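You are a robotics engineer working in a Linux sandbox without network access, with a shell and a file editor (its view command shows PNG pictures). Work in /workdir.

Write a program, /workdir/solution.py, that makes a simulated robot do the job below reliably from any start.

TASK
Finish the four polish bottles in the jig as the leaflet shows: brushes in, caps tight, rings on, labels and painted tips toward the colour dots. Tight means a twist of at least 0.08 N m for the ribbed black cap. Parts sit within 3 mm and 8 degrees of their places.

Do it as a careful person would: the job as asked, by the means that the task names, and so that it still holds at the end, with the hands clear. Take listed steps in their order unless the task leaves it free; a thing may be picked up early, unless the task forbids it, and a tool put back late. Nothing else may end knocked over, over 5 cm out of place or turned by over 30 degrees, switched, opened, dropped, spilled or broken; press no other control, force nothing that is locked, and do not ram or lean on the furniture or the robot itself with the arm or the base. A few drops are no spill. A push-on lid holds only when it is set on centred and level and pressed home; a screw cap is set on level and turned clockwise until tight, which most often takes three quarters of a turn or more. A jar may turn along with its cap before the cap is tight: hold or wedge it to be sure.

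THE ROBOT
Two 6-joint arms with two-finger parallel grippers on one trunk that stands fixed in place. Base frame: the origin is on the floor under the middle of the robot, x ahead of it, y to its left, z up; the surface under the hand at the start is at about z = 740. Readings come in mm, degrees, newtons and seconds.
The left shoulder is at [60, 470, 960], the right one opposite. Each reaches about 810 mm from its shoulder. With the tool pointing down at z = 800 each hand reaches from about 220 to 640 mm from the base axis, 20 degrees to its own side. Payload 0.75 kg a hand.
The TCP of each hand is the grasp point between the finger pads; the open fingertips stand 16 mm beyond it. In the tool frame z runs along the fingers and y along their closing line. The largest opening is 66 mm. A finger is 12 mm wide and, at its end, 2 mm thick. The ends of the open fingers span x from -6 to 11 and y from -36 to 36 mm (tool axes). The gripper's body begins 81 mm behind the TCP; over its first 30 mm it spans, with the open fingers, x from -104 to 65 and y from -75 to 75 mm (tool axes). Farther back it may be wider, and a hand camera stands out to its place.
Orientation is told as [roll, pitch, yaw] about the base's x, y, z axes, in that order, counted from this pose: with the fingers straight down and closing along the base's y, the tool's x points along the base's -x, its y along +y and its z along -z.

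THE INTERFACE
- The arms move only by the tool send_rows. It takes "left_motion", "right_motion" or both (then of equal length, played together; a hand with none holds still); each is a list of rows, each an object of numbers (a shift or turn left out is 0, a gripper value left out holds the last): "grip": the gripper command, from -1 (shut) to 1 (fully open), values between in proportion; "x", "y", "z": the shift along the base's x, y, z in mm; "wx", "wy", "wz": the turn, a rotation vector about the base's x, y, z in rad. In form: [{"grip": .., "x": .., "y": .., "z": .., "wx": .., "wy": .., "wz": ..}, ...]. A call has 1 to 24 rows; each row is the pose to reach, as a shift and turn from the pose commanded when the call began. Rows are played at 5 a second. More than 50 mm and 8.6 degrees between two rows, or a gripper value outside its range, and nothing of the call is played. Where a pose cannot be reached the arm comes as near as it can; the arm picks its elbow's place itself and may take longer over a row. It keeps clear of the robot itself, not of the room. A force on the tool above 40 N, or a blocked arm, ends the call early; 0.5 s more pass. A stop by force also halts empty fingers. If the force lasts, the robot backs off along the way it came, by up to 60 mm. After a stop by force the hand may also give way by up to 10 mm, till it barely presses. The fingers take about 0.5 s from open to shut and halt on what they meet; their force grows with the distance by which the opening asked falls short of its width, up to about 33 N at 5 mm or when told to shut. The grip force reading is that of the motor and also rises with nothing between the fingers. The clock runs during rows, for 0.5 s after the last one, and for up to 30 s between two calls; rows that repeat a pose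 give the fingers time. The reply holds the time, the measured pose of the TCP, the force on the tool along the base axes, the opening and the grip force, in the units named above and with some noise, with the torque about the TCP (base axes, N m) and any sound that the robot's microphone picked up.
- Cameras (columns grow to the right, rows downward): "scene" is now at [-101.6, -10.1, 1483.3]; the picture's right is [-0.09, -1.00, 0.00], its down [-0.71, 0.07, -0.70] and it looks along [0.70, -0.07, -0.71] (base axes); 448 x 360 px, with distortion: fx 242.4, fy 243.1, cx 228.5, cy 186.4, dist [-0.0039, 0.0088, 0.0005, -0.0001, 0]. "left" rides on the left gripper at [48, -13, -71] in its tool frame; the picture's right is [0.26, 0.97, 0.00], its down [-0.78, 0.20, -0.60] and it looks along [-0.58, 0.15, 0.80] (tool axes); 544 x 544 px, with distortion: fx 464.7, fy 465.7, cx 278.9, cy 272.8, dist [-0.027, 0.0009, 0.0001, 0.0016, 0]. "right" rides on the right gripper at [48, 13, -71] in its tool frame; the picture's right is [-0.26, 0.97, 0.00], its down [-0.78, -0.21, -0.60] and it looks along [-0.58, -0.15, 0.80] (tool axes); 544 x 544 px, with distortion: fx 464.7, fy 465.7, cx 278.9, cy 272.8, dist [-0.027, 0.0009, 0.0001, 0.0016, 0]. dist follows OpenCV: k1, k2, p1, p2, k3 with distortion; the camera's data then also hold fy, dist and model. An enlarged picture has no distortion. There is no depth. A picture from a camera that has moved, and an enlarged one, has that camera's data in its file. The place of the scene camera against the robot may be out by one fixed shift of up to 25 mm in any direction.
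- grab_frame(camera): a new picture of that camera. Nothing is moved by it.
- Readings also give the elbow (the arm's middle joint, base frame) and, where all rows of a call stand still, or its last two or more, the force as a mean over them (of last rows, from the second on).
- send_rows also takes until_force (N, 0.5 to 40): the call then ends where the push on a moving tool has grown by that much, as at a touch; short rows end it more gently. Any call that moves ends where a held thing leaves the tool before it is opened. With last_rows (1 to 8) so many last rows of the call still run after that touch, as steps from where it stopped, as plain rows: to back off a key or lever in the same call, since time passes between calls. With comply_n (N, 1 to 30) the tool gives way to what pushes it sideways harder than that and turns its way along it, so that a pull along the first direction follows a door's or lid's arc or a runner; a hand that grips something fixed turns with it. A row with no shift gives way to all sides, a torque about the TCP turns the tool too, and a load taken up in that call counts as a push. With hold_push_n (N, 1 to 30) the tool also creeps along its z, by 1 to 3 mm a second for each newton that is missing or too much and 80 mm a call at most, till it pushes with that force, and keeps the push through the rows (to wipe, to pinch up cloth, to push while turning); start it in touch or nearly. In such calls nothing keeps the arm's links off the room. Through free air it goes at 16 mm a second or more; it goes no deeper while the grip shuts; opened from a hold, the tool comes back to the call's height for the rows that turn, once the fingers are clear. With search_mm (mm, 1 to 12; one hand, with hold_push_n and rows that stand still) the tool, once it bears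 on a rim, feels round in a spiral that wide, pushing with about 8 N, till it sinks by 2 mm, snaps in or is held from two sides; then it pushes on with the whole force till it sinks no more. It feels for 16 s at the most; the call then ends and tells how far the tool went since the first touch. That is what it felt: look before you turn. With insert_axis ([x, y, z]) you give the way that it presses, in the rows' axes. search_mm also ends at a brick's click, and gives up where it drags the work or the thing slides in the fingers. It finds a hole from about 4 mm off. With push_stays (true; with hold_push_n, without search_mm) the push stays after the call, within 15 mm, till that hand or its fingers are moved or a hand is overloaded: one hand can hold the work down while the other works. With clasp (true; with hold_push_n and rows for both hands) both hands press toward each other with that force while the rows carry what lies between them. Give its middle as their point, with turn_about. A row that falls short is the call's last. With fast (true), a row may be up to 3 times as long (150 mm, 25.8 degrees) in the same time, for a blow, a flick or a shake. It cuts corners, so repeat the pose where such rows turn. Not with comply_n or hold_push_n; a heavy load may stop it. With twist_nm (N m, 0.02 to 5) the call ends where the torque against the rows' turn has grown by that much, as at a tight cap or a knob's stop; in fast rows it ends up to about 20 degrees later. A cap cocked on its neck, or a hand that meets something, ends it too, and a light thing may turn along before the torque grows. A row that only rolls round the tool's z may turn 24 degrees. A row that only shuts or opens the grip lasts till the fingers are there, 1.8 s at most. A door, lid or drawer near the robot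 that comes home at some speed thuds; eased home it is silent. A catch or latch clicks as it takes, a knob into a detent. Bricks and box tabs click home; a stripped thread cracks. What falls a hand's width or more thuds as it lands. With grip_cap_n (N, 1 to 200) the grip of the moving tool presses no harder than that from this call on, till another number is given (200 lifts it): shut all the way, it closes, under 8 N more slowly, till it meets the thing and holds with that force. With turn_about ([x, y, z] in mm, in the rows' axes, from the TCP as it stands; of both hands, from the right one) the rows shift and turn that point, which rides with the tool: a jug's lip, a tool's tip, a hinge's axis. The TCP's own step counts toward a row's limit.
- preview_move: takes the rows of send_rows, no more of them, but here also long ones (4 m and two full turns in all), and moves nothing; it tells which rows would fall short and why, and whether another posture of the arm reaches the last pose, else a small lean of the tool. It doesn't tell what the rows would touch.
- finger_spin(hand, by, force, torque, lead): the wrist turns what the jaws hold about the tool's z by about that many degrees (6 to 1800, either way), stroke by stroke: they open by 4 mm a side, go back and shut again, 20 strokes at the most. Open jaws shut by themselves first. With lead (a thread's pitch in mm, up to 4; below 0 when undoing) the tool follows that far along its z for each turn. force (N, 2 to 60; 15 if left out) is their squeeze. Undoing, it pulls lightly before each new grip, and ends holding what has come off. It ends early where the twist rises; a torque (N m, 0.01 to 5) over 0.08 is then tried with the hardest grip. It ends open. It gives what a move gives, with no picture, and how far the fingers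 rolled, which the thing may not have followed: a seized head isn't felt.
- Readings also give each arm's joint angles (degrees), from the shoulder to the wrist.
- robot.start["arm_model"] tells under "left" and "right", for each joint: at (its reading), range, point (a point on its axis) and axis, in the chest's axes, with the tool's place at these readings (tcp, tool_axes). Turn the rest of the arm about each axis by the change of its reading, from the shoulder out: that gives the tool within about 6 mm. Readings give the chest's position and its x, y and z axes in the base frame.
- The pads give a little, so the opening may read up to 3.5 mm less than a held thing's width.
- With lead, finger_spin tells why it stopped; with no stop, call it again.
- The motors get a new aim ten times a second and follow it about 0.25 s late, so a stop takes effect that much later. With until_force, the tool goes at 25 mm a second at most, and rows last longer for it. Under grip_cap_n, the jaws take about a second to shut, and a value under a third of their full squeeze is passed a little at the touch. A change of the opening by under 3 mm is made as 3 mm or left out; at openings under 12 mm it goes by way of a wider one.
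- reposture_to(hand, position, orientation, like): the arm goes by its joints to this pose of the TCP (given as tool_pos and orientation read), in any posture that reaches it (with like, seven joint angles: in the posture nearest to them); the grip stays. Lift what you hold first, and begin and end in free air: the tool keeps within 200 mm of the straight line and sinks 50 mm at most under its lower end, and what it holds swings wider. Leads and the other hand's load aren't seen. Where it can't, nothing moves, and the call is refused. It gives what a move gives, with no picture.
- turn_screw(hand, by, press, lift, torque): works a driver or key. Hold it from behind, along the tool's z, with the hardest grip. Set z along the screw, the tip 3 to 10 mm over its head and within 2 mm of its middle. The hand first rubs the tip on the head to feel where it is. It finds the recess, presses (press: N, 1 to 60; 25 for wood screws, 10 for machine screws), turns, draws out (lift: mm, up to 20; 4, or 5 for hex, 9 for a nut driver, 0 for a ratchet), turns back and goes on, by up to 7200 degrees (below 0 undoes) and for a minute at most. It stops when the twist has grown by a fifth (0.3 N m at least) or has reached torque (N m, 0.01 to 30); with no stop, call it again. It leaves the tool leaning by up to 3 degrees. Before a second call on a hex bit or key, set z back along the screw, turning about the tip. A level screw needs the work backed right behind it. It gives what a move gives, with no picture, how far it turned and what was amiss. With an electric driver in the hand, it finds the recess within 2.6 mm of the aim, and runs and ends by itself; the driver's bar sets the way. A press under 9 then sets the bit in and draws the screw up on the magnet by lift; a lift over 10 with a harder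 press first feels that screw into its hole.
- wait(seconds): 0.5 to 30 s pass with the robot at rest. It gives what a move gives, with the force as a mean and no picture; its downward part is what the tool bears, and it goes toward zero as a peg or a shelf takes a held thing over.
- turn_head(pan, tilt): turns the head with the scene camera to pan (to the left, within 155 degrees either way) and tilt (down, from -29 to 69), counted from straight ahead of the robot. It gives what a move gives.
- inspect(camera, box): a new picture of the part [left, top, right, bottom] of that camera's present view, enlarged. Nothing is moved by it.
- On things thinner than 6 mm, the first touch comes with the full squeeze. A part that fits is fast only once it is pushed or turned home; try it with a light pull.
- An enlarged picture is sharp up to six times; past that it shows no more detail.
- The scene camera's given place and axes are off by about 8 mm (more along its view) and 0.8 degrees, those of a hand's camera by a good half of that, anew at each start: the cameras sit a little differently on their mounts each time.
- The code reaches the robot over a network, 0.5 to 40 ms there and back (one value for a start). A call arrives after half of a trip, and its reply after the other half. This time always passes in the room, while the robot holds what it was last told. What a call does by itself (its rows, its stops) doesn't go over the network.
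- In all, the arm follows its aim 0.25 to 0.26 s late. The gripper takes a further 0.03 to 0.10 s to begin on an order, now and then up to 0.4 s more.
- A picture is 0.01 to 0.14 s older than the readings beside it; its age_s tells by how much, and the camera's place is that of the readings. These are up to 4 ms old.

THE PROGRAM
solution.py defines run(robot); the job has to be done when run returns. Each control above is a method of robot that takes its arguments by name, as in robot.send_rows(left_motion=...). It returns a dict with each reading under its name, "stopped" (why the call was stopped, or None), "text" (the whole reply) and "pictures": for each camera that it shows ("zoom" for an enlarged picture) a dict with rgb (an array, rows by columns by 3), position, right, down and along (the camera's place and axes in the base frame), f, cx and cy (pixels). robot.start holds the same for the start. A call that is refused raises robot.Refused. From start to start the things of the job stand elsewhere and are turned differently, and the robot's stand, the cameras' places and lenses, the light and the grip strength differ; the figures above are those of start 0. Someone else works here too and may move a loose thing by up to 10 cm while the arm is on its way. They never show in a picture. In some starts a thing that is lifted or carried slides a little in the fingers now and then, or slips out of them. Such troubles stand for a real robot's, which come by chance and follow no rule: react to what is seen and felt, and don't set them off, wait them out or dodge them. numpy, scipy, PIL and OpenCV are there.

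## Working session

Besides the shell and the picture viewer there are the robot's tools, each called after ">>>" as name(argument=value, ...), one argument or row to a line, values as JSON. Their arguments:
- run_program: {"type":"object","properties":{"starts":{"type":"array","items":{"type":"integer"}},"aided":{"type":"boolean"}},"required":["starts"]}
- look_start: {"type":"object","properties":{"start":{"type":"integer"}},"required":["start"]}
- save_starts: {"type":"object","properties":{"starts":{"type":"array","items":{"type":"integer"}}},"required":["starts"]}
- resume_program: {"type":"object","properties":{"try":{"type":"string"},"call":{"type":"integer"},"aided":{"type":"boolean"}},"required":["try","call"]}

Start 0 reads:
t: 0.0
left_tool_pos: [439.0, 375.5, 1021.6]
left_orientation: [0.4, 1.1, 0.0]
left_contact_force: [0.2, 0.0, 0.3]
left_moment: [0.01, 0.02, 0.05]
left_opening: 66.0
left_gripper_force: 0.0
left_joint angles: [14.1, 7.1, 0.0, 88.4, -0.2, 85.6, 14.0]
left_elbow: [153.0, 447.1, 1249.9]
right_tool_pos: [350.0, -15.8, 954.7]
right_orientation: [-1.2, 0.8, 0.4]
right_contact_force: [-0.4, -0.7, -0.3]
right_moment: [-0.02, 0.03, -0.01]
right_opening: 66.0
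right_gripper_force: 0.2
right_joint angles: [57.4, 41.7, 0.0, 46.4, 0.1, 93.4, 57.0]
right_elbow: [192.0, -264.0, 1144.2]
chest position: [0.1, -0.1, 960.0]
chest axes: [[1.0, 0.0004, 0.0], [-0.0004, 1.0, 0.0], [0.0, 0.0, 1.0]]
head pan, tilt: [-5.4, 45.4]
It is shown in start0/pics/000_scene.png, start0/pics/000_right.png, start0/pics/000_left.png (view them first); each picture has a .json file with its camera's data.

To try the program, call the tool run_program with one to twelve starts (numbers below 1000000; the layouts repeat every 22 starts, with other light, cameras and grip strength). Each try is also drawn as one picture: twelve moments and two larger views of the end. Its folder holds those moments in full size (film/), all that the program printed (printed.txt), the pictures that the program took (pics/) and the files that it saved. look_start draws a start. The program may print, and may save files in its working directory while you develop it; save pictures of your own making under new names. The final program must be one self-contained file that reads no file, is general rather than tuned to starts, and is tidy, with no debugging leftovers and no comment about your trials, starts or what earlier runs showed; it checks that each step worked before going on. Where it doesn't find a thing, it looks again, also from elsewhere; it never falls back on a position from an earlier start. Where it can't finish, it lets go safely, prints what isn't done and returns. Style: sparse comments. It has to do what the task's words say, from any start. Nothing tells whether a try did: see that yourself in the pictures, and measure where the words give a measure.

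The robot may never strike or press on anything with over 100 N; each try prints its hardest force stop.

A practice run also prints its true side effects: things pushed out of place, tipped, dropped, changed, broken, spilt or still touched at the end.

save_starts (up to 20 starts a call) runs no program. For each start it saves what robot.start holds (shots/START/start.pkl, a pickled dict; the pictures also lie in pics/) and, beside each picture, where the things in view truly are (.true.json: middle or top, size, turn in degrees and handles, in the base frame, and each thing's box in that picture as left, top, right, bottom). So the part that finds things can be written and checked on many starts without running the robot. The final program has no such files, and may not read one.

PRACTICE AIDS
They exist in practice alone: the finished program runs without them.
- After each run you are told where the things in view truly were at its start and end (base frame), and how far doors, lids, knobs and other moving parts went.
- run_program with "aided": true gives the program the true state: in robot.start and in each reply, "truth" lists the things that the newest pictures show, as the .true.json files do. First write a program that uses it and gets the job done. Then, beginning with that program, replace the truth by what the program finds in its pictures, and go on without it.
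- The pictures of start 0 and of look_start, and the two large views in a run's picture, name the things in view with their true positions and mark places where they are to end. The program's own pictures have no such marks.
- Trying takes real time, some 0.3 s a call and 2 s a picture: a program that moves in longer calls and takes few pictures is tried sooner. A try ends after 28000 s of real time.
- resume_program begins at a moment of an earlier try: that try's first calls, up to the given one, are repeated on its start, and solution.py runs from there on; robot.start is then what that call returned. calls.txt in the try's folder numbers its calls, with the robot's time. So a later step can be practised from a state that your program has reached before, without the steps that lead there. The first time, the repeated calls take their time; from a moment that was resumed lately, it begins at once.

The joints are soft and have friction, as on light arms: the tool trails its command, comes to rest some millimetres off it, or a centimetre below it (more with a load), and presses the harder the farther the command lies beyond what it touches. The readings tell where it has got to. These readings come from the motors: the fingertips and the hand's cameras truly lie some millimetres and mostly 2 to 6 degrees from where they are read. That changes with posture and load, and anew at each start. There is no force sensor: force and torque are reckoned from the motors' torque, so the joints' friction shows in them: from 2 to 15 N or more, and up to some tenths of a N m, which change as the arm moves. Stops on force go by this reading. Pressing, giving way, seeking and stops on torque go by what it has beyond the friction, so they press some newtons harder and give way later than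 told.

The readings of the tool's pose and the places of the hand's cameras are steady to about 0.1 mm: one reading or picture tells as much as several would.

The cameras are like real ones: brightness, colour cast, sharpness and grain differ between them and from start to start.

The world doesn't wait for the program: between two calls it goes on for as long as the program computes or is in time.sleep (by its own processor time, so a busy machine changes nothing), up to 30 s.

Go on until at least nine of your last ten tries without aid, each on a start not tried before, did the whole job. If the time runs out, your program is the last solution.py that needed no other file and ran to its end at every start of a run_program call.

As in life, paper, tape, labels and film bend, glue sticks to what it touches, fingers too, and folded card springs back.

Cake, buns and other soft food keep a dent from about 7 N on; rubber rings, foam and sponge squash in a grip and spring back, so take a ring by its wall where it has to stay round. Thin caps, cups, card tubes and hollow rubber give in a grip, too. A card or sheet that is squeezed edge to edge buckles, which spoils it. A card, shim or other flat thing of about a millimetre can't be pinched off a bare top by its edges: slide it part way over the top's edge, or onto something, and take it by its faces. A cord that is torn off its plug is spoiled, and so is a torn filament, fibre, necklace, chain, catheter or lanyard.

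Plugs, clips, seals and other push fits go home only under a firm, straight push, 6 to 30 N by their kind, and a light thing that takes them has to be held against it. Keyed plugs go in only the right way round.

```bash
cd /workdir; ls -laR . | head -50; nproc; free -g; python3 -c "import cv2, numpy, scipy; print(cv2.__version__, numpy.__version__, scipy.__version__)"; for f in start0/pics/*.json; do echo $f; cat $f; echo; done
```

```text
.:
total 16
drwxr-xr-x  4 agent agent 4096 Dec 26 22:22 .
drwxr-xr-x 22 root  root  4096 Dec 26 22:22 ..
drwxr-xr-x  2 agent agent 4096 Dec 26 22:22 pics
drwxr-xr-x  3 agent agent 4096 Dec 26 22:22 start0

./pics:
total 8
drwxr-xr-x 2 agent agent 4096 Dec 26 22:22 .
drwxr-xr-x 4 agent agent 4096 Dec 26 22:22 ..

./start0:
total 12
drwxr-xr-x 3 agent agent 4096 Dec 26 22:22 .
drwxr-xr-x 4 agent agent 4096 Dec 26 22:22 ..
drwxr-xr-x 2 agent agent 4096 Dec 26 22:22 pics

./start0/pics:
total 904
drwxr-xr-x 2 agent agent   4096 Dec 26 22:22 .
drwxr-xr-x 3 agent agent   4096 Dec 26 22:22 ..
-rw-r--r-- 1 agent agent    272 Jan  1  1970 000_left.json
-rw-r--r-- 1 agent agent 311520 Jan  1  1970 000_left.png
-rw-r--r-- 1 agent agent    273 Jan  1  1970 000_right.json
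-rw-r--r-- 1 agent agent 337311 Jan  1  1970 000_right.png
-rw-r--r-- 1 agent agent    276 Jan  1  1970 000_scene.json
-rw-r--r-- 1 agent agent 246215 Jan  1  1970 000_scene.png
2
               total        used        free      shared  buff/cache   available
Mem:               3           0           3           0           0           3
Swap:              0           0           0
4.12.0 2.3.5 1.16.1
start0/pics/000_left.json
{"position": [392.8, 361.7, 1092.2], "right": [-0.2546, 0.967, 0.0111], "down": [0.7872, 0.2006, 0.5831], "along": [0.5616, 0.1571, -0.8123], "f": 464.7, "cx": 278.9, "cy": 272.8, "fy": 465.7, "dist": [-0.027, 0.0009, 0.0001, 0.0016, 0], "model": "radial", "age_s": 0.029}
start0/pics/000_right.json
{"position": [303.1, -2.0, 1026.8], "right": [0.2501, 0.9679, -0.0245], "down": [0.7855, -0.188, 0.5896], "along": [0.5661, -0.1666, -0.8073], "f": 464.7, "cx": 278.9, "cy": 272.8, "fy": 465.7, "dist": [-0.027, 0.0009, 0.0001, 0.0016, 0], "model": "radial", "age_s": 0.037}
start0/pics/000_scene.json
{"position": [-101.6, -10.1, 1483.3], "right": [-0.0946, -0.9955, 0.0], "down": [-0.7082, 0.0673, -0.7028], "along": [0.6996, -0.0665, -0.7114], "f": 242.4, "cx": 228.5, "cy": 186.4, "fy": 243.1, "dist": [-0.0039, 0.0088, 0.0005, -0.0001, 0], "model": "radial", "age_s": 0.05}
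```

View /workdir/start0/pics/000_scene.png

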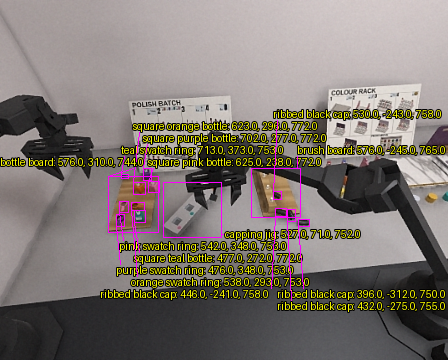

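View /workdir/start0/pics/000_right.png

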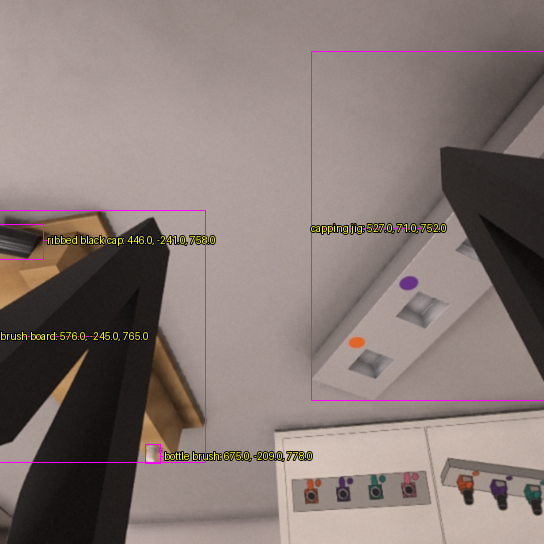

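View /workdir/start0/pics/000_left.png

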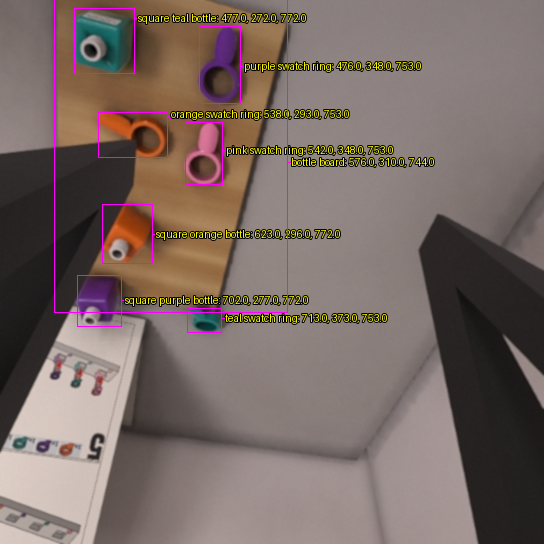

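>>> save_starts(
  starts=[0,1,2,3,4,5,6,7,8,9,10,11],
)

```text
shots/0: start.pkl, pics/000_scene.true.json, pics/000_right.true.json, pics/000_left.true.json
shots/1: start.pkl, pics/000_scene.true.json, pics/000_right.true.json, pics/000_left.true.json
shots/2: start.pkl, pics/000_scene.true.json, pics/000_right.true.json, pics/000_left.true.json
shots/3: start.pkl, pics/000_scene.true.json, pics/000_right.true.json, pics/000_left.true.json
shots/4: start.pkl, pics/000_scene.true.json, pics/000_right.true.json, pics/000_left.true.json
shots/5: start.pkl, pics/000_scene.true.json, pics/000_right.true.json, pics/000_left.true.json
shots/6: start.pkl, pics/000_scene.true.json, pics/000_right.true.json, pics/000_left.true.json
shots/7: start.pkl, pics/000_scene.true.json, pics/000_right.true.json, pics/000_left.true.json
shots/8: start.pkl, pics/000_scene.true.json, pics/000_right.true.json, pics/000_left.true.json
shots/9: start.pkl, pics/000_scene.true.json, pics/000_right.true.json, pics/000_left.true.json
shots/10: start.pkl, pics/000_scene.true.json, pics/000_right.true.json, pics/000_left.true.json
shots/11: start.pkl, pics/000_scene.true.json, pics/000_right.true.json, pics/000_left.true.json
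```

>>> look_start(
  start=1,
)

```text
t: 0.0
left_tool_pos: [372.8, 365.3, 1030.1]
left_orientation: [0.4, 1.1, 0.0]
left_contact_force: [1.1, -0.1, 0.5]
left_moment: [-0.04, 0.0, 0.0]
left_opening: 66.0
left_gripper_force: 0.1
left_joint angles: [18.5, -4.5, 0.0, 101.0, 0.0, 84.7, 18.5]
left_elbow: [94.2, 458.9, 1264.0]
right_tool_pos: [287.1, -7.2, 1038.2]
right_orientation: [-1.2, 0.7, 0.5]
right_contact_force: [2.4, 3.0, 0.8]
right_moment: [-0.09, 0.04, -0.01]
right_opening: 66.0
right_gripper_force: 0.1
right_joint angles: [63.8, 37.5, 0.0, 37.8, 0.1, 106.1, 63.3]
right_elbow: [161.1, -263.9, 1162.2]
chest position: [-0.0, -0.0, 960.2]
chest axes: [[1.0, 0.0, 0.0], [0.0, 1.0, 0.0], [0.0, 0.0, 1.0]]
head pan, tilt: [-5.4, 47.5]
pictures: runs/002_start1/pics/000_scene.png, runs/002_start1/pics/000_right.png, runs/002_start1/pics/000_left.png
```

>>> save_starts(
  starts=[12,13,14,15,16,17,18,19,20,21],
)

```text
shots/12: start.pkl, pics/000_scene.true.json, pics/000_right.true.json, pics/000_left.true.json
shots/13: start.pkl, pics/000_scene.true.json, pics/000_right.true.json, pics/000_left.true.json
shots/14: start.pkl, pics/000_scene.true.json, pics/000_right.true.json, pics/000_left.true.json
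shots/15: start.pkl, pics/000_scene.true.json, pics/000_right.true.json, pics/000_left.true.json
shots/16: start.pkl, pics/000_scene.true.json, pics/000_right.true.json, pics/000_left.true.json
shots/17: start.pkl, pics/000_scene.true.json, pics/000_right.true.json, pics/000_left.true.json
shots/18: start.pkl, pics/000_scene.true.json, pics/000_right.true.json, pics/000_left.true.json
shots/19: start.pkl, pics/000_scene.true.json, pics/000_right.true.json, pics/000_left.true.json
shots/20: start.pkl, pics/000_scene.true.json, pics/000_right.true.json, pics/000_left.true.json
shots/21: start.pkl, pics/000_scene.true.json, pics/000_right.true.json, pics/000_left.true.json
```

```bash
cd /workdir; ls -R shots/0; cat shots/0/pics/000_scene.true.json; echo; python3 -c "
import pickle
d=pickle.load(open('shots/0/start.pkl','rb'))
for k,v in d.items():
    if k=='pictures':
        for c,p in v.items(): print(c,{a:(b.shape if a=='rgb' else b) for a,b in p.items()})
    else: print(k,repr(v))
"
```

```text
shots/0:
pics
start.pkl

shots/0/pics:
000_left.json
000_left.png
000_left.true.json
000_right.json
000_right.png
000_right.true.json
000_scene.json
000_scene.png
000_scene.true.json
{"time_s": 0.0, "things": [{"name": "capping jig", "centre": [527.0, 71.0, 752.0], "size": [300.0, 66.0, 25.0], "yaw": -37.0, "tilt": 0, "foot_top_z": [740.0, 765.0], "box": [163, 182, 221, 237]}, {"name": "square pink bottle", "centre": [625.0, 238.0, 772.0], "size": [28.0, 28.0, 48.0], "yaw": 152.0, "tilt": 0, "foot_top_z": [748.0, 796.0], "box": [148, 181, 159, 192]}, {"name": "pink swatch ring", "centre": [542.0, 348.0, 753.0], "size": [28.0, 50.0, 11.0], "yaw": -90.0, "tilt": 0, "foot_top_z": [748.0, 759.0], "box": [119, 201, 128, 212]}, {"name": "square teal bottle", "centre": [477.0, 272.0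, 772.0], "size": [28.0, 28.0, 48.0], "yaw": -90.0, "tilt": 0, "foot_top_z": [748.0, 796.0], "box": [134, 210, 145, 222]}, {"name": "teal swatch ring", "centre": [713.0, 373.0, 753.0], "size": [28.0, 50.0, 11.0], "yaw": -60.0, "tilt": 20, "foot_top_z": [738.0, 768.0], "box": [121, 174, 128, 178]}, {"name": "square purple bottle", "centre": [702.0, 277.0, 772.0], "size": [28.0, 28.0, 48.0], "yaw": 101.0, "tilt": 0, "foot_top_z": [748.0, 796.0], "box": [143, 168, 151, 180]}, {"name": "purple swatch ring", "centre": [476.0, 348.0, 753.0], "size": [28.0, 50.0, 11.0], "yaw": -90.0, "tilt": 0, "foot_top_z": [748.0, 759.0], "box": [116, 214, 124, 226]}, {"name": "square orange bottle", "centre": [623.0, 296.0, 772.0], "size": [28.0, 28.0, 48.0], "yaw": 150.0, "tilt": 0, "foot_top_z": [748.0, 796.0], "box": [133, 182, 145, 194]}, {"name": "bottle brush", "centre": [675.0, -209.0, 778.0], "size": [12.0, 12.0, 52.0], "yaw": -90.0, "tilt": 0, "foot_top_z": [752.0, 803.0]}, {"name": "orange swatch ring", "centre": [538.0, 293.0, 753.0], "size": [28.0, 50.0, 11.0], "yaw": -14.0, "tilt": 0, "foot_top_z": [748.0, 759.0], "box": [131, 202, 144, 210]}, {"name": "ribbed black cap", "centre": [396.0, -312.0, 750.0], "size": [20.0, 20.0, 36.0], "yaw": -11.0, "tilt": 90, "foot_top_z": [736.0, 764.0], "box": [298, 219, 309, 226]}, {"name": "ribbed black cap", "centre": [530.0, -243.0, 758.0], "size": [20.0, 20.0, 36.0], "yaw": 138.0, "tilt": 90, "foot_top_z": [748.0, 769.0], "box": [273, 191, 281, 199]}, {"name": "ribbed black cap", "centre": [432.0, -275.0, 755.0], "size": [20.0, 20.0, 36.0], "yaw": 119.0, "tilt": 72, "foot_top_z": [736.0, 775.0], "box": [287, 209, 295, 221]}, {"name": "ribbed black cap", "centre": [446.0, -241.0, 758.0], "size": [20.0, 20.0, 36.0], "yaw": -25.0, "tilt": 90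, "foot_top_z": [745.0, 770.0], "box": [275, 208, 286, 216]}, {"name": "bottle board", "centre": [576.0, 310.0, 744.0], "size": [150.0, 270.0, 8.0], "yaw": -90.0, "tilt": 0, "foot_top_z": [740.0, 748.0], "box": [108, 176, 158, 232]}, {"name": "brush board", "centre": [576.0, -245.0, 765.0], "size": [140.0, 270.0, 50.0], "yaw": -90.0, "tilt": 0, "foot_top_z": [740.0, 790.0], "box": [251, 168, 300, 217]}]}
stopped None
text 't: 0.0\nleft_tool_pos: [439.0, 375.5, 1021.6]\nleft_orientation: [0.4, 1.1, 0.0]\nleft_contact_force: [0.2, 0.0, 0.3]\nleft_moment: [0.01, 0.02, 0.05]\nleft_opening: 66.0\nleft_gripper_force: 0.0\nleft_joint angles: [14.1, 7.1, 0.0, 88.4, -0.2, 85.6, 14.0]\nleft_elbow: [153.0, 447.1, 1249.9]\nright_tool_pos: [350.0, -15.8, 954.7]\nright_orientation: [-1.2, 0.8, 0.4]\nright_contact_force: [-0.4, -0.7, -0.3]\nright_moment: [-0.02, 0.03, -0.01]\nright_opening: 66.0\nright_gripper_force: 0.2\nright_joint angles: [57.4, 41.7, 0.0, 46.4, 0.1, 93.4, 57.0]\nright_elbow: [192.0, -264.0, 1144.2]\nchest position: [0.1, -0.1, 960.0]\nchest axes: [[1.0, 0.0004, 0.0], [-0.0004, 1.0, 0.0], [0.0, 0.0, 1.0]]\nhead pan, tilt: [-5.4, 45.4]'
t 0.0
left_tool_pos [439.0, 375.5, 1021.6]
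left_orientation [0.4, 1.1, 0.0]
left_contact_force [0.2, 0.0, 0.3]
left_moment [0.01, 0.02, 0.05]
left_opening 66.0
left_gripper_force 0.0
left_joint angles [14.1, 7.1, 0.0, 88.4, -0.2, 85.6, 14.0]
left_elbow [153.0, 447.1, 1249.9]
right_tool_pos [350.0, -15.8, 954.7]
right_orientation [-1.2, 0.8, 0.4]
right_contact_force [-0.4, -0.7, -0.3]
right_moment [-0.02, 0.03, -0.01]
right_opening 66.0
right_gripper_force 0.2
right_joint angles [57.4, 41.7, 0.0, 46.4, 0.1, 93.4, 57.0]
right_elbow [192.0, -264.0, 1144.2]
chest position [0.1, -0.1, 960.0]
chest axes [[1.0, 0.0004, 0.0], [-0.0004, 1.0, 0.0], [0.0, 0.0, 1.0]]
head pan, tilt [-5.4, 45.4]
scene {'position': array([-101.6,  -10.1, 1483.3]), 'right': array([-0.0946, -0.9955,  0.    ]), 'down': array([-0.7082,  0.0673, -0.7028]), 'along': array([ 0.6996, -0.0665, -0.7114]), 'f': 242.4, 'cx': 228.5, 'cy': 186.4, 'fy': 243.1, 'dist': array([-0.0039,  0.0088,  0.0005, -0.0001,  0.    ]), 'model': 'radial', 'age_s': 0.05, 'rgb': (360, 448, 3)}
right {'position': array([ 303.1,   -2. , 1026.8]), 'right': array([ 0.2501,  0.9679, -0.0245]), 'down': array([ 0.7855, -0.188 ,  0.5896]), 'along': array([ 0.5661, -0.1666, -0.8073]), 'f': 464.7, 'cx': 278.9, 'cy': 272.8, 'fy': 465.7, 'dist': array([-0.027 ,  0.0009,  0.0001,  0.0016,  0.    ]), 'model': 'radial', 'age_s': 0.037, 'rgb': (544, 544, 3)}
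left {'position': array([ 392.8,  361.7, 1092.2]), 'right': array([-0.2546,  0.967 ,  0.0111]), 'down': array([0.7872, 0.2006, 0.5831]), 'along': array([ 0.5616,  0.1571, -0.8123]), 'f': 464.7, 'cx': 278.9, 'cy': 272.8, 'fy': 465.7, 'dist': array([-0.027 ,  0.0009,  0.0001,  0.0016,  0.    ]), 'model': 'radial', 'age_s': 0.029, 'rgb': (544, 544, 3)}
arm_model {'left': {'at': [14.12, 7.14, 0.0, 88.43, -0.16, 85.61, 14.05], 'range': [[-175.0, 175.0], [-104.0, 70.0], [0.0, 0.0], [2.0, 178.0], [-175.0, 175.0], [-105.0, 126.0], [-175.0, 175.0]], 'point': [[60.0, 470.0, -48.0], [60.0, 470.0, 0.0], [60.0, 470.0, 0.0], [153.4, 446.5, 290.3], [346.5, 397.9, 270.9], [443.0, 373.7, 261.2], [441.0, 374.5, 156.5]], 'axis': [[0.0, 0.0, -1.0], [0.2439, 0.9698, 0.0], [0.0, 0.0, 0.0], [0.2439, 0.9698, 0.0], [-0.9652, 0.2428, 0.097], [0.2442, 0.9697, 0.0027], [0.0193, -0.0077, 0.9998]], 'slides': [False, False, False, False, False, False, False], 'tcp': [439.2, 375.2, 61.5], 'tool_axes': [[-0.9998, 0.0006, 0.0185], [0.0008, 1.0, 0.0076], [-0.0185, 0.0077, -0.9998]]}, 'right': {'at': [57.41, 41.71, 0.0, 46.36, 0.07, 93.36, 56.96], 'range': [[-175.0, 175.0], [-104.0, 70.0], [0.0, 0.0], [2.0, 178.0], [-175.0, 175.0], [-105.0, 126.0], [-175.0, 175.0]], 'point': [[60.0, -470.0, -48.1], [60.0, -470.0, 0.0], [60.0, -470.0, 0.0], [191.5, -264.4, 184.3], [299.1, -96.0, 191.1], [353.0, -11.8, 194.4], [351.5, -13.9, 89.7]], 'axis': [[0.0, 0.0, 1.0], [-0.8425, 0.5387, 0.0], [0.0, 0.0, 0.0], [-0.8425, 0.5387, 0.0], [0.5384, 0.842, 0.0337], [-0.8425, 0.5386, 0.0012], [-0.0144, -0.0203, -0.9997]], 'slides': [False, False, False, False, False, False, False], 'tcp': [350.2, -15.8, -5.2], 'tool_axes': [[-0.9999, -0.0069, 0.0138], [-0.0072, 0.9998, -0.0202], [-0.0136, -0.0203, -0.9997]]}}
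```

```bash
cd /workdir; python3 -c "
import json,glob
for s in range(22):
    th={}
    for c in ['scene','left','right']:
        d=json.load(open(f'shots/{s}/pics/000_{c}.true.json'))
        for t in d['things']:
            th[(t['name'],tuple(t['centre']))]=t
    print('--',s)
    for k in sorted(th):
        t=th[k]
        extra={a:b for a,b in t.items() if a not in ('name','centre','size','yaw','tilt','foot_top_z','box')}
        print('  ',t['name'],t['centre'],t['size'],t['yaw'],t['tilt'],extra or '')
" > layouts.txt; head -150 layouts.txt
python3 -c "
from PIL import Image
W=Image.new('RGB',(448*4,360*3))
for s in range(12):
    W.paste(Image.open(f'shots/{s}/pics/000_scene.png'),((s%4)*448,(s//4)*360))
W.save('m1.png')
"
```

```text
-- 0
   bottle board [576.0, 310.0, 744.0] [150.0, 270.0, 8.0] -90.0 0 
   bottle brush [675.0, -209.0, 778.0] [12.0, 12.0, 52.0] -90.0 0 
   brush board [576.0, -245.0, 765.0] [140.0, 270.0, 50.0] -90.0 0 
   capping jig [527.0, 71.0, 752.0] [300.0, 66.0, 25.0] -37.0 0 
   orange swatch ring [538.0, 293.0, 753.0] [28.0, 50.0, 11.0] -14.0 0 
   pink swatch ring [542.0, 348.0, 753.0] [28.0, 50.0, 11.0] -90.0 0 
   purple swatch ring [476.0, 348.0, 753.0] [28.0, 50.0, 11.0] -90.0 0 
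   ribbed black cap [396.0, -312.0, 750.0] [20.0, 20.0, 36.0] -11.0 90 
   ribbed black cap [432.0, -275.0, 755.0] [20.0, 20.0, 36.0] 119.0 72 
   ribbed black cap [446.0, -241.0, 758.0] [20.0, 20.0, 36.0] -25.0 90 
   ribbed black cap [530.0, -243.0, 758.0] [20.0, 20.0, 36.0] 138.0 90 
   square orange bottle [623.0, 296.0, 772.0] [28.0, 28.0, 48.0] 150.0 0 
   square pink bottle [625.0, 238.0, 772.0] [28.0, 28.0, 48.0] 152.0 0 
   square purple bottle [702.0, 277.0, 772.0] [28.0, 28.0, 48.0] 101.0 0 
   square teal bottle [477.0, 272.0, 772.0] [28.0, 28.0, 48.0] -90.0 0 
   teal swatch ring [713.0, 373.0, 753.0] [28.0, 50.0, 11.0] -60.0 20 
-- 1
   bottle brush [543.0, -209.0, 778.0] [12.0, 12.0, 52.0] -90.0 0 
   bottle brush [609.0, -209.0, 778.0] [12.0, 12.0, 52.0] -90.0 0 
   bottle brush [675.0, -209.0, 778.0] [12.0, 12.0, 52.0] -90.0 0 
   capping jig [538.0, 131.0, 752.0] [300.0, 66.0, 25.0] 13.0 0 
   orange swatch ring [608.0, 348.0, 753.0] [28.0, 50.0, 11.0] -90.0 0 
   pink swatch ring [542.0, 348.0, 753.0] [28.0, 50.0, 11.0] -90.0 0 
   purple swatch ring [476.0, 348.0, 753.0] [28.0, 50.0, 11.0] -90.0 0 
   ribbed black cap [427.0, -161.0, 750.0] [20.0, 20.0, 36.0] 153.0 90 
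   ribbed black cap [459.0, -339.0, 750.0] [20.0, 20.0, 36.0] -56.0 90 
   ribbed black cap [496.0, -156.0, 754.0] [20.0, 20.0, 36.0] 46.0 77 
   ribbed black cap [498.0, -295.0, 758.0] [20.0, 20.0, 36.0] 150.0 90 
   square orange bottle [543.0, 272.0, 772.0] [28.0, 28.0, 48.0] -90.0 0 
   square pink bottle [609.0, 272.0, 772.0] [28.0, 28.0, 48.0] -90.0 0 
   square purple bottle [669.0, 243.0, 772.0] [28.0, 28.0, 48.0] -24.0 0 
   square teal bottle [477.0, 272.0, 772.0] [28.0, 28.0, 48.0] -90.0 0 
   teal swatch ring [686.0, 369.0, 753.0] [28.0, 50.0, 11.0] 0.0 0 
-- 2
   bottle brush [538.0, -197.0, 778.0] [12.0, 12.0, 52.0] -90.0 0 
   bottle brush [604.0, -196.0, 778.0] [12.0, 12.0, 52.0] -90.0 0 
   bottle brush [670.0, -196.0, 778.0] [12.0, 12.0, 52.0] -90.0 0 
   capping jig [552.0, -5.0, 752.0] [300.0, 66.0, 25.0] 156.0 0 
   orange swatch ring [538.0, 385.0, 754.0] [28.0, 50.0, 11.0] -14.0 21 
   pink swatch ring [673.0, 313.0, 753.0] [28.0, 50.0, 11.0] 88.0 0 
   purple swatch ring [620.0, 365.0, 753.0] [28.0, 50.0, 11.0] -82.0 0 
   ribbed black cap [416.0, -369.0, 750.0] [20.0, 20.0, 36.0] -111.0 90 
   ribbed black cap [491.0, -252.0, 758.0] [20.0, 20.0, 36.0] 108.0 90 
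   ribbed black cap [493.0, -395.0, 750.0] [20.0, 20.0, 36.0] -85.0 90 
   ribbed black cap [539.0, -269.0, 766.0] [20.0, 20.0, 36.0] -90.0 0 
   square orange bottle [552.0, 241.0, 772.0] [28.0, 28.0, 48.0] 4.0 0 
   square pink bottle [614.0, 304.0, 772.0] [28.0, 28.0, 48.0] -18.0 0 
   square purple bottle [557.0, 323.0, 772.0] [28.0, 28.0, 48.0] -68.0 0 
   square teal bottle [477.0, 272.0, 772.0] [28.0, 28.0, 48.0] -90.0 0 
   teal swatch ring [708.0, 381.0, 754.0] [28.0, 50.0, 11.0] -9.0 21 
-- 3
   bottle brush [477.0, -209.0, 778.0] [12.0, 12.0, 52.0] -90.0 0 
   bottle brush [543.0, -209.0, 778.0] [12.0, 12.0, 52.0] -90.0 0 
   bottle brush [609.0, -209.0, 778.0] [12.0, 12.0, 52.0] -90.0 0 
   bottle brush [675.0, -209.0, 778.0] [12.0, 12.0, 52.0] -90.0 0 
   capping jig [566.0, 30.0, 752.0] [300.0, 66.0, 25.0] -90.0 0 
   orange swatch ring [575.0, 400.0, 747.0] [28.0, 50.0, 11.0] -176.0 24 
   pink swatch ring [551.0, 301.0, 753.0] [28.0, 50.0, 11.0] -105.0 0 
   purple swatch ring [477.0, 364.0, 753.0] [28.0, 50.0, 11.0] -95.0 0 
   ribbed black cap [398.0, -200.0, 750.0] [20.0, 20.0, 36.0] -2.0 90 
   ribbed black cap [483.0, -264.0, 758.0] [20.0, 20.0, 36.0] 65.0 90 
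   ribbed black cap [544.0, -291.0, 758.0] [20.0, 20.0, 36.0] -129.0 90 
   square orange bottle [648.0, 203.0, 754.0] [28.0, 28.0, 48.0] -142.0 90 
   square pink bottle [526.0, 223.0, 769.0] [28.0, 28.0, 48.0] -46.0 25 
   square purple bottle [630.0, 297.0, 772.0] [28.0, 28.0, 48.0] -136.0 0 
   square teal bottle [476.0, 293.0, 772.0] [28.0, 28.0, 48.0] 149.0 0 
   teal swatch ring [674.0, 348.0, 753.0] [28.0, 50.0, 11.0] -90.0 0 
-- 4
   bottle brush [543.0, -209.0, 778.0] [12.0, 12.0, 52.0] -90.0 0 
   bottle brush [609.0, -209.0, 778.0] [12.0, 12.0, 52.0] -90.0 0 
   bottle brush [675.0, -209.0, 778.0] [12.0, 12.0, 52.0] -90.0 0 
   capping jig [544.0, -64.0, 752.0] [300.0, 66.0, 25.0] -171.0 0 
   orange swatch ring [690.0, 277.0, 753.0] [28.0, 50.0, 11.0] -25.0 0 
   pink swatch ring [487.0, 231.0, 753.0] [28.0, 50.0, 11.0] -11.0 0 
   purple swatch ring [476.0, 348.0, 753.0] [28.0, 50.0, 11.0] -90.0 0 
   ribbed black cap [398.0, -272.0, 750.0] [20.0, 20.0, 36.0] -23.0 90 
   ribbed black cap [495.0, -252.0, 758.0] [20.0, 20.0, 36.0] 85.0 90 
   ribbed black cap [555.0, -324.0, 755.0] [20.0, 20.0, 36.0] -59.0 110 
   ribbed black cap [675.0, -281.0, 766.0] [20.0, 20.0, 36.0] -90.0 0 
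   square orange bottle [624.0, 220.0, 768.0] [28.0, 28.0, 48.0] 142.0 19 
   square pink bottle [485.0, 290.0, 772.0] [28.0, 28.0, 48.0] -171.0 0 
   square purple bottle [529.0, 308.0, 772.0] [28.0, 28.0, 48.0] -92.0 0 
   square teal bottle [577.0, 419.0, 754.0] [28.0, 28.0, 48.0] -106.0 90 
   teal swatch ring [593.0, 310.0, 753.0] [28.0, 50.0, 11.0] 27.0 0 
-- 5
   bottle brush [543.0, -209.0, 778.0] [12.0, 12.0, 52.0] -90.0 0 
   bottle brush [609.0, -209.0, 778.0] [12.0, 12.0, 52.0] -90.0 0 
   bottle brush [675.0, -209.0, 778.0] [12.0, 12.0, 52.0] -90.0 0 
   capping jig [530.0, 61.0, 752.0] [300.0, 66.0, 25.0] 42.0 0 
   orange swatch ring [556.0, 223.0, 749.0] [28.0, 50.0, 11.0] -62.0 24 
   pink swatch ring [585.0, 376.0, 753.0] [28.0, 50.0, 11.0] -38.0 0 
   purple swatch ring [641.0, 403.0, 747.0] [28.0, 50.0, 11.0] -176.0 23 
   ribbed black cap [445.0, -129.0, 750.0] [20.0, 20.0, 36.0] -49.0 90 
   ribbed black cap [499.0, -304.0, 758.0] [20.0, 20.0, 36.0] 132.0 90 
   ribbed black cap [518.0, -258.0, 758.0] [20.0, 20.0, 36.0] 133.0 90 
   ribbed black cap [675.0, -281.0, 766.0] [20.0, 20.0, 36.0] -90.0 0 
   square orange bottle [553.0, 294.0, 772.0] [28.0, 28.0, 48.0] 67.0 0 
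   square pink bottle [493.0, 342.0, 772.0] [28.0, 28.0, 48.0] 163.0 0 
   square purple bottle [485.0, 261.0, 772.0] [28.0, 28.0, 48.0] -42.0 0 
   square teal bottle [514.0, 422.0, 754.0] [28.0, 28.0, 48.0] -81.0 90 
   teal swatch ring [680.0, 329.0, 753.0] [28.0, 50.0, 11.0] 56.0 0 
-- 6
   bottle brush [477.0, -209.0, 778.0] [12.0, 12.0, 52.0] -90.0 0 
   bottle brush [543.0, -209.0, 778.0] [12.0, 12.0, 52.0] -90.0 0 
   bottle brush [609.0, -209.0, 778.0] [12.0, 12.0, 52.0] -90.0 0 
   bottle brush [675.0, -209.0, 778.0] [12.0, 12.0, 52.0] -90.0 0 
   capping jig [566.0, -39.0, 752.0] [300.0, 66.0, 25.0] -6.0 0 
   orange swatch ring [554.0, 290.0, 753.0] [28.0, 50.0, 11.0] 142.0 0 
   pink swatch ring [542.0, 348.0, 753.0] [28.0, 50.0, 11.0] -90.0 0 
   purple swatch ring [476.0, 348.0, 753.0] [28.0, 50.0, 11.0] -90.0 0 
   ribbed black cap [448.0, -244.0, 758.0] [20.0, 20.0, 36.0] -89.0 90 
   ribbed black cap [531.0, -170.0, 757.0] [20.0, 20.0, 36.0] 84.0 117 
   ribbed black cap [532.0, -367.0, 750.0] [20.0, 20.0, 36.0] 108.0 90 
   square orange bottle [707.0, 354.0, 772.0] [28.0, 28.0, 48.0] 112.0 0 
   square pink bottle [645.0, 267.0, 772.0] [28.0, 28.0, 48.0] 3.0 0 
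   square purple bottle [705.0, 300.0, 772.0] [28.0, 28.0, 48.0] 171.0 0 
   square teal bottle [466.0, 195.0, 754.0] [28.0, 28.0, 48.0] -99.0 90 
   teal swatch ring [635.0, 395.0, 749.0] [28.0, 50.0, 11.0] 108.0 25 
-- 7
   bottle brush [477.0, -209.0, 778.0] [12.0, 12.0, 52.0] -90.0 0 
   bottle brush [543.0, -209.0, 778.0] [12.0, 12.0, 52.0] -90.0 0 
   bottle brush [609.0, -209.0, 778.0] [12.0, 12.0, 52.0] -90.0 0 
   bottle brush [675.0, -209.0, 778.0] [12.0, 12.0, 52.0] -90.0 0 
   capping jig [548.0, -37.0, 752.0] [300.0, 66.0, 25.0] 168.0 0 
   orange swatch ring [579.0, 393.0, 748.0] [28.0, 50.0, 11.0] 134.0 25 
   pink swatch ring [628.0, 226.0, 751.0] [28.0, 50.0, 11.0] 89.0 30 
   purple swatch ring [494.0, 390.0, 747.0] [28.0, 50.0, 11.0] -137.0 25 
   ribbed black cap [444.0, -286.0, 758.0] [20.0, 20.0, 36.0] 4.0 90 
   ribbed black cap [505.0, -294.0, 758.0] [20.0, 20.0, 36.0] 21.0 90 
   ribbed black cap [563.0, -359.0, 750.0] [20.0, 20.0, 36.0] 92.0 90 
   square orange bottle [554.0, 265.0, 772.0] [28.0, 28.0, 48.0] -88.0 0 
   square pink bottle [620.0, 268.0, 772.0] [28.0, 28.0, 48.0] -88.0 0 
   square purple bottle [561.0, 313.0, 772.0] [28.0, 28.0, 48.0] 131.0 0 
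   square teal bottle [488.0, 263.0, 772.0] [28.0, 28.0, 48.0] -88.0 0 
   teal swatch ring [704.0, 276.0, 753.0] [28.0, 50.0, 11.0] 8.0 0 
-- 8
   bottle brush [543.0, -209.0, 778.0] [12.0, 12.0, 52.0] -90.0 0 
   bottle brush [609.0, -209.0, 778.0] [12.0, 12.0, 52.0] -90.0 0 
   bottle brush [675.0, -209.0, 778.0] [12.0, 12.0, 52.0] -90.0 0 
   capping jig [553.0, 94.0, 752.0] [300.0, 66.0, 25.0] -6.0 0 
   orange swatch ring [603.0, 314.0, 753.0] [28.0, 50.0, 11.0] -78.0 0 
   pink swatch ring [536.0, 343.0, 753.0] [28.0, 50.0, 11.0] -88.0 0 
   purple swatch ring [470.0, 341.0, 753.0] [28.0, 50.0, 11.0] -88.0 0 
   ribbed black cap [419.0, -273.0, 750.0] [20.0, 20.0, 36.0] -175.0 90 
   ribbed black cap [461.0, -360.0, 750.0] [20.0, 20.0, 36.0] 52.0 90 
   ribbed black cap [543.0, -305.0, 758.0] [20.0, 20.0, 36.0] 148.0 90 
   ribbed black cap [546.0, -245.0, 758.0] [20.0, 20.0, 36.0] 117.0 90 
   square orange bottle [527.0, 252.0, 772.0] [28.0, 28.0, 48.0] 153.0 0 
   square pink bottle [606.0, 269.0, 772.0] [28.0, 28.0, 48.0] -88.0 0 
```

View /workdir/m1.png

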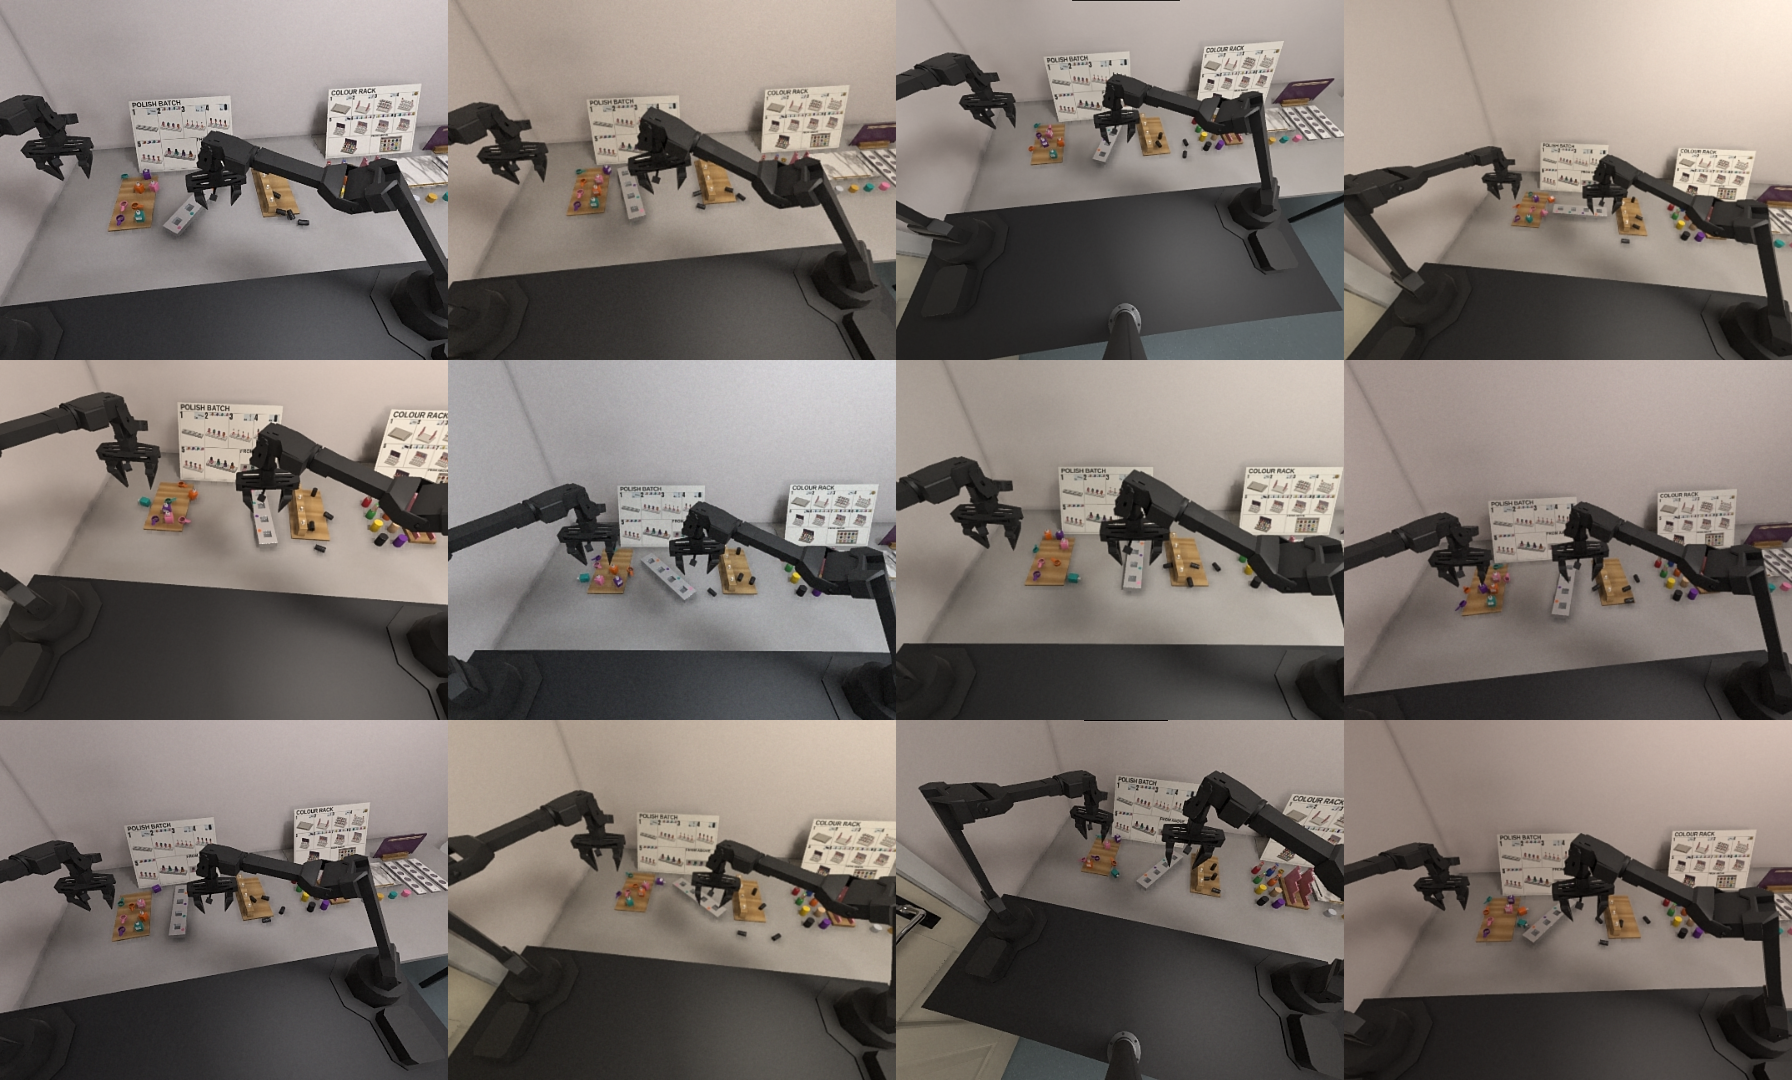

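```bash
cd /workdir; tail -n +141 layouts.txt | grep -v 'bottle brush .*-209.0, 778.0\] \[12.0, 12.0, 52.0\] -90.0 0' | sed 's/\.0//g; s/\[[0-9]*, [0-9]*, [0-9]*\] \(-\?[0-9]* [0-9]* \)$/\1/; s/square //; s/swatch //; s/ribbed black //' | tr '\n' ';' | sed 's/--/\n--/g; s/;  */; /g'
cat > solution.py <<'EOF'
import numpy as np
from PIL import Image
def save(r,n):
    for k,p in r['pictures'].items():
        Image.fromarray(p['rgb']).save(f'{n}_{k}.png')
        print(n,k,{a:(b.shape if a=='rgb' else b) for a,b in p.items()})
def run(robot):
    print([a for a in dir(robot) if not a.startswith('_')])
    r=robot.send_rows(right_motion=[dict(y=-40*i, z=10*i, x=-5*i) for i in range(1,8)])
    print(r['text']); print(r.keys()); save(r,'a')
    r=robot.inspect(camera='scene',box=[125,90,235,180]); print(r['text']); save(r,'b')
    r=robot.inspect(camera='scene',box=[125,95,185,145]); save(r,'c')
    r=robot.inspect(camera='scene',box=[175,90,235,140]); save(r,'d')
    r=robot.inspect(camera='scene',box=[128,128,188,178]); save(r,'e')
    r=robot.inspect(camera='scene',box=[175,125,235,175]); save(r,'f')
    r=robot.inspect(camera='scene',box=[100,160,170,235]); save(r,'g')
    r=robot.inspect(camera='scene',box=[245,160,320,235]); save(r,'h')
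    r=robot.inspect(camera='scene',box=[155,170,230,245]); save(r,'i')
    r=robot.grab_frame(camera='left'); print(r['text']); print(r.keys())
EOF
```

```text
   capping jig [553, 94, 752] -6 0 ; orange ring [603, 314, 753] -78 0 ; pink ring [536, 343, 753] -88 0 ; purple ring [470, 341, 753] -88 0 ; cap [419, -273, 750] -175 90 ; cap [461, -360, 750] 52 90 ; cap [543, -305, 758] 148 90 ; cap [546, -245, 758] 117 90 ; orange bottle [527, 252, 772] 153 0 ; pink bottle [606, 269, 772] -88 0 ; purple bottle [713, 203, 754] 27 90 ; teal bottle [474, 265, 772] -88 0 ; teal ring [649, 369, 753] 86 0 ;
-- 9; capping jig [555, -5, 752] -131 0 ; orange ring [599, 331, 753] -172 0 ; pink ring [542, 348, 753] -90 0 ; purple ring [528, 392, 751] -94 26 ; cap [365, -342, 750] -144 90 ; cap [368, -200, 750] 169 90 ; cap [520, -306, 758] 51 90 ; cap [609, -281, 766] -90 0 ; orange bottle [543, 272, 772] -90 0 ; pink bottle [592, 262, 772] 151 0 ; purple bottle [644, 192, 754] 175 90 ; teal bottle [478, 315, 772] -142 0 ; teal ring [682, 376, 753] 150 0 ;
-- 10; bottle brush [472, -207, 778] -89 0 ; bottle brush [538, -206, 778] -89 0 ; bottle brush [604, -205, 778] -89 0 ; bottle brush [670, -204, 778] -89 0 ; capping jig [537, -16, 752] 148 0 ; orange ring [534, 235, 754] 143 25 ; pink ring [515, 402, 747] -175 23 ; purple ring [542, 337, 753] 170 0 ; cap [459, -288, 758] -102 90 ; cap [539, -278, 766] -89 0 ; cap [605, -277, 766] -89 0 ; orange bottle [477, 344, 772] -84 0 ; pink bottle [639, 297, 772] -146 0 ; purple bottle [704, 254, 772] -42 0 ; teal bottle [454, 199, 754] -127 90 ; teal ring [716, 375, 751] 164 35 ;
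-- 11; capping jig [553, 70, 752] 142 0 ; orange ring [615, 380, 753] 90 0 ; pink ring [542, 348, 753] -90 0 ; purple ring [476, 348, 753] -90 0 ; cap [416, -152, 750] 165 90 ; cap [509, -239, 758] 72 90 ; cap [541, -147, 750] 118 90 ; orange bottle [607, 206, 754] 29 90 ; pink bottle [609, 272, 772] -90 0 ; purple bottle [675, 272, 772] -90 0 ; teal bottle [524, 195, 754] 41 90 ; teal ring [691, 396, 748] -135 29 ;
-- 12; capping jig [552, 1, 752] 83 0 ; orange ring [608, 348, 753] -90 0 ; pink ring [542, 348, 753] -90 0 ; purple ring [476, 348, 753] -90 0 ; cap [432, -308, 755] -145 71 ; cap [477, -281, 766] -90 0 ; cap [527, -257, 758] 134 90 ; cap [549, -334, 750] -94 90 ; orange bottle [675, 259, 772] -25 0 ; pink bottle [609, 272, 772] -90 0 ; purple bottle [619, 423, 754] -116 90 ; teal bottle [599, 192, 754] 112 90 ; teal ring [674, 360, 753] -99 0 ;
-- 13; capping jig [524, 127, 752] -9 0 ; orange ring [569, 396, 750] -89 20 ; pink ring [542, 348, 753] -90 0 ; purple ring [645, 363, 753] -40 0 ; cap [477, -79, 750] 69 90 ; cap [509, -295, 758] 45 90 ; cap [523, -243, 758] 173 90 ; cap [675, -281, 766] -90 0 ; orange bottle [499, 219, 768] 140 18 ; pink bottle [584, 202, 754] 125 90 ; purple bottle [682, 202, 754] -84 90 ; teal bottle [538, 288, 772] 167 0 ; teal ring [717, 377, 751] 170 29 ;
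-- 14; bottle board [576, 310, 744] -90 0 ; capping jig [528, -9, 752] 99 0 ; orange ring [608, 348, 753] -90 0 ; pink ring [542, 348, 753] -90 0 ; purple ring [476, 348, 753] -90 0 ; cap [473, -330, 754] -16 76 ; cap [524, -274, 758] 37 90 ; cap [609, -281, 766] -90 0 ; cap [675, -281, 766] -90 0 ; orange bottle [523, 283, 772] -179 0 ; pink bottle [609, 272, 772] -90 0 ; purple bottle [706, 198, 754] 117 90 ; teal bottle [582, 197, 754] -173 90 ; teal ring [674, 348, 753] -90 0 ;
-- 15; brush board [576, -245, 765] -90 0 ; capping jig [532, 67, 752] 42 0 ; orange ring [625, 326, 753] -17 0 ; pink ring [542, 348, 753] -90 0 ; purple ring [477, 343, 753] 26 0 ; cap [434, -180, 756] 141 112 ; cap [501, -279, 758] 46 90 ; cap [515, -234, 758] 85 90 ; cap [550, -302, 758] 94 90 ; orange bottle [563, 263, 772] 79 0 ; pink bottle [649, 202, 754] -71 90 ; purple bottle [703, 288, 772] -120 0 ; teal bottle [493, 257, 772] -142 0 ; teal ring [667, 397, 748] 177 28 ;
-- 16; brush board [576, -245, 765] -90 0 ; capping jig [547, -53, 752] -168 0 ; orange ring [628, 363, 753] -39 0 ; pink ring [542, 348, 753] -90 0 ; purple ring [476, 348, 753] -90 0 ; cap [418, -286, 750] 171 90 ; cap [469, -368, 750] 73 90 ; cap [523, -376, 750] 90 90 ; cap [675, -281, 766] -90 0 ; orange bottle [543, 272, 772] -90 0 ; pink bottle [606, 262, 772] -65 0 ; purple bottle [675, 272, 772] -90 0 ; teal bottle [496, 250, 772] -130 0 ; teal ring [723, 341, 748] 55 28 ;
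-- 17; capping jig [567, 20, 752] 147 0 ; orange ring [608, 348, 753] -90 0 ; pink ring [590, 391, 751] -93 28 ; purple ring [525, 323, 753] 109 0 ; cap [458, -292, 758] 135 90 ; cap [508, -178, 758] -66 90 ; cap [609, -281, 766] -90 0 ; orange bottle [502, 241, 772] -173 0 ; pink bottle [670, 274, 772] -5 0 ; purple bottle [561, 199, 754] -174 90 ; teal bottle [610, 263, 772] -131 0 ; teal ring [707, 363, 756] -80 28 ;
-- 18; bottle brush [527, -159, 778] -90 0 ; bottle brush [593, -159, 778] -90 0 ; bottle brush [659, -159, 778] -90 0 ; bottle brush [725, -159, 778] -90 0 ; capping jig [593, 189, 752] 2 0 ; orange ring [530, 329, 753] -65 0 ; pink ring [551, 429, 750] 93 22 ; purple ring [530, 382, 753] -87 0 ; cap [465, -244, 750] -159 90 ; cap [518, -121, 757] 118 120 ; cap [564, -251, 758] 156 90 ; orange bottle [625, 277, 772] 97 0 ; pink bottle [630, 441, 768] 135 17 ; purple bottle [734, 281, 772] -21 0 ; teal bottle [608, 334, 772] -121 0 ; teal ring [659, 356, 753] 3 0 ;
-- 19; capping jig [541, 1, 752] 71 0 ; orange ring [604, 331, 753] -180 0 ; pink ring [545, 367, 753] -152 0 ; purple ring [476, 348, 753] -90 0 ; cap [426, -366, 750] 63 90 ; cap [477, -176, 758] 16 90 ; cap [499, -306, 758] 36 90 ; cap [550, -265, 758] 60 90 ; orange bottle [543, 272, 772] -90 0 ; pink bottle [598, 199, 754] 97 90 ; purple bottle [675, 272, 772] -90 0 ; teal bottle [626, 445, 754] -11 90 ; teal ring [674, 348, 753] -90 0 ;
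-- 20; bottle board [576, 310, 744] -90 0 ; capping jig [544, 99, 752] -39 0 ; orange ring [608, 374, 753] -6 0 ; pink ring [539, 378, 753] -101 0 ; purple ring [478, 327, 753] 175 0 ; cap [453, -243, 758] 22 90 ; cap [483, -179, 758] -67 90 ; cap [526, -262, 758] 148 90 ; cap [561, -366, 750] 142 90 ; orange bottle [543, 272, 772] -90 0 ; pink bottle [669, 300, 772] -144 0 ; purple bottle [731, 253, 765] 91 49 ; teal bottle [477, 272, 772] -90 0 ; teal ring [656, 371, 753] 4 0 ;
-- 21; bottle board [576, 310, 744] -90 0 ; capping jig [578, 59, 752] 82 0 ; orange ring [643, 352, 753] -178 0 ; pink ring [542, 348, 753] -90 0 ; purple ring [476, 348, 753] -90 0 ; cap [412, -263, 750] -156 90 ; cap [419, -209, 750] -176 90 ; cap [515, -338, 750] -46 90 ; cap [551, -157, 750] 80 90 ; orange bottle [525, 242, 772] -164 0 ; pink bottle [574, 284, 772] -4 0 ; purple bottle [633, 257, 772] 114 0 ; teal bottle [477, 272, 772] -90 0 ; teal ring [692, 364, 753] 14 0 ;
```

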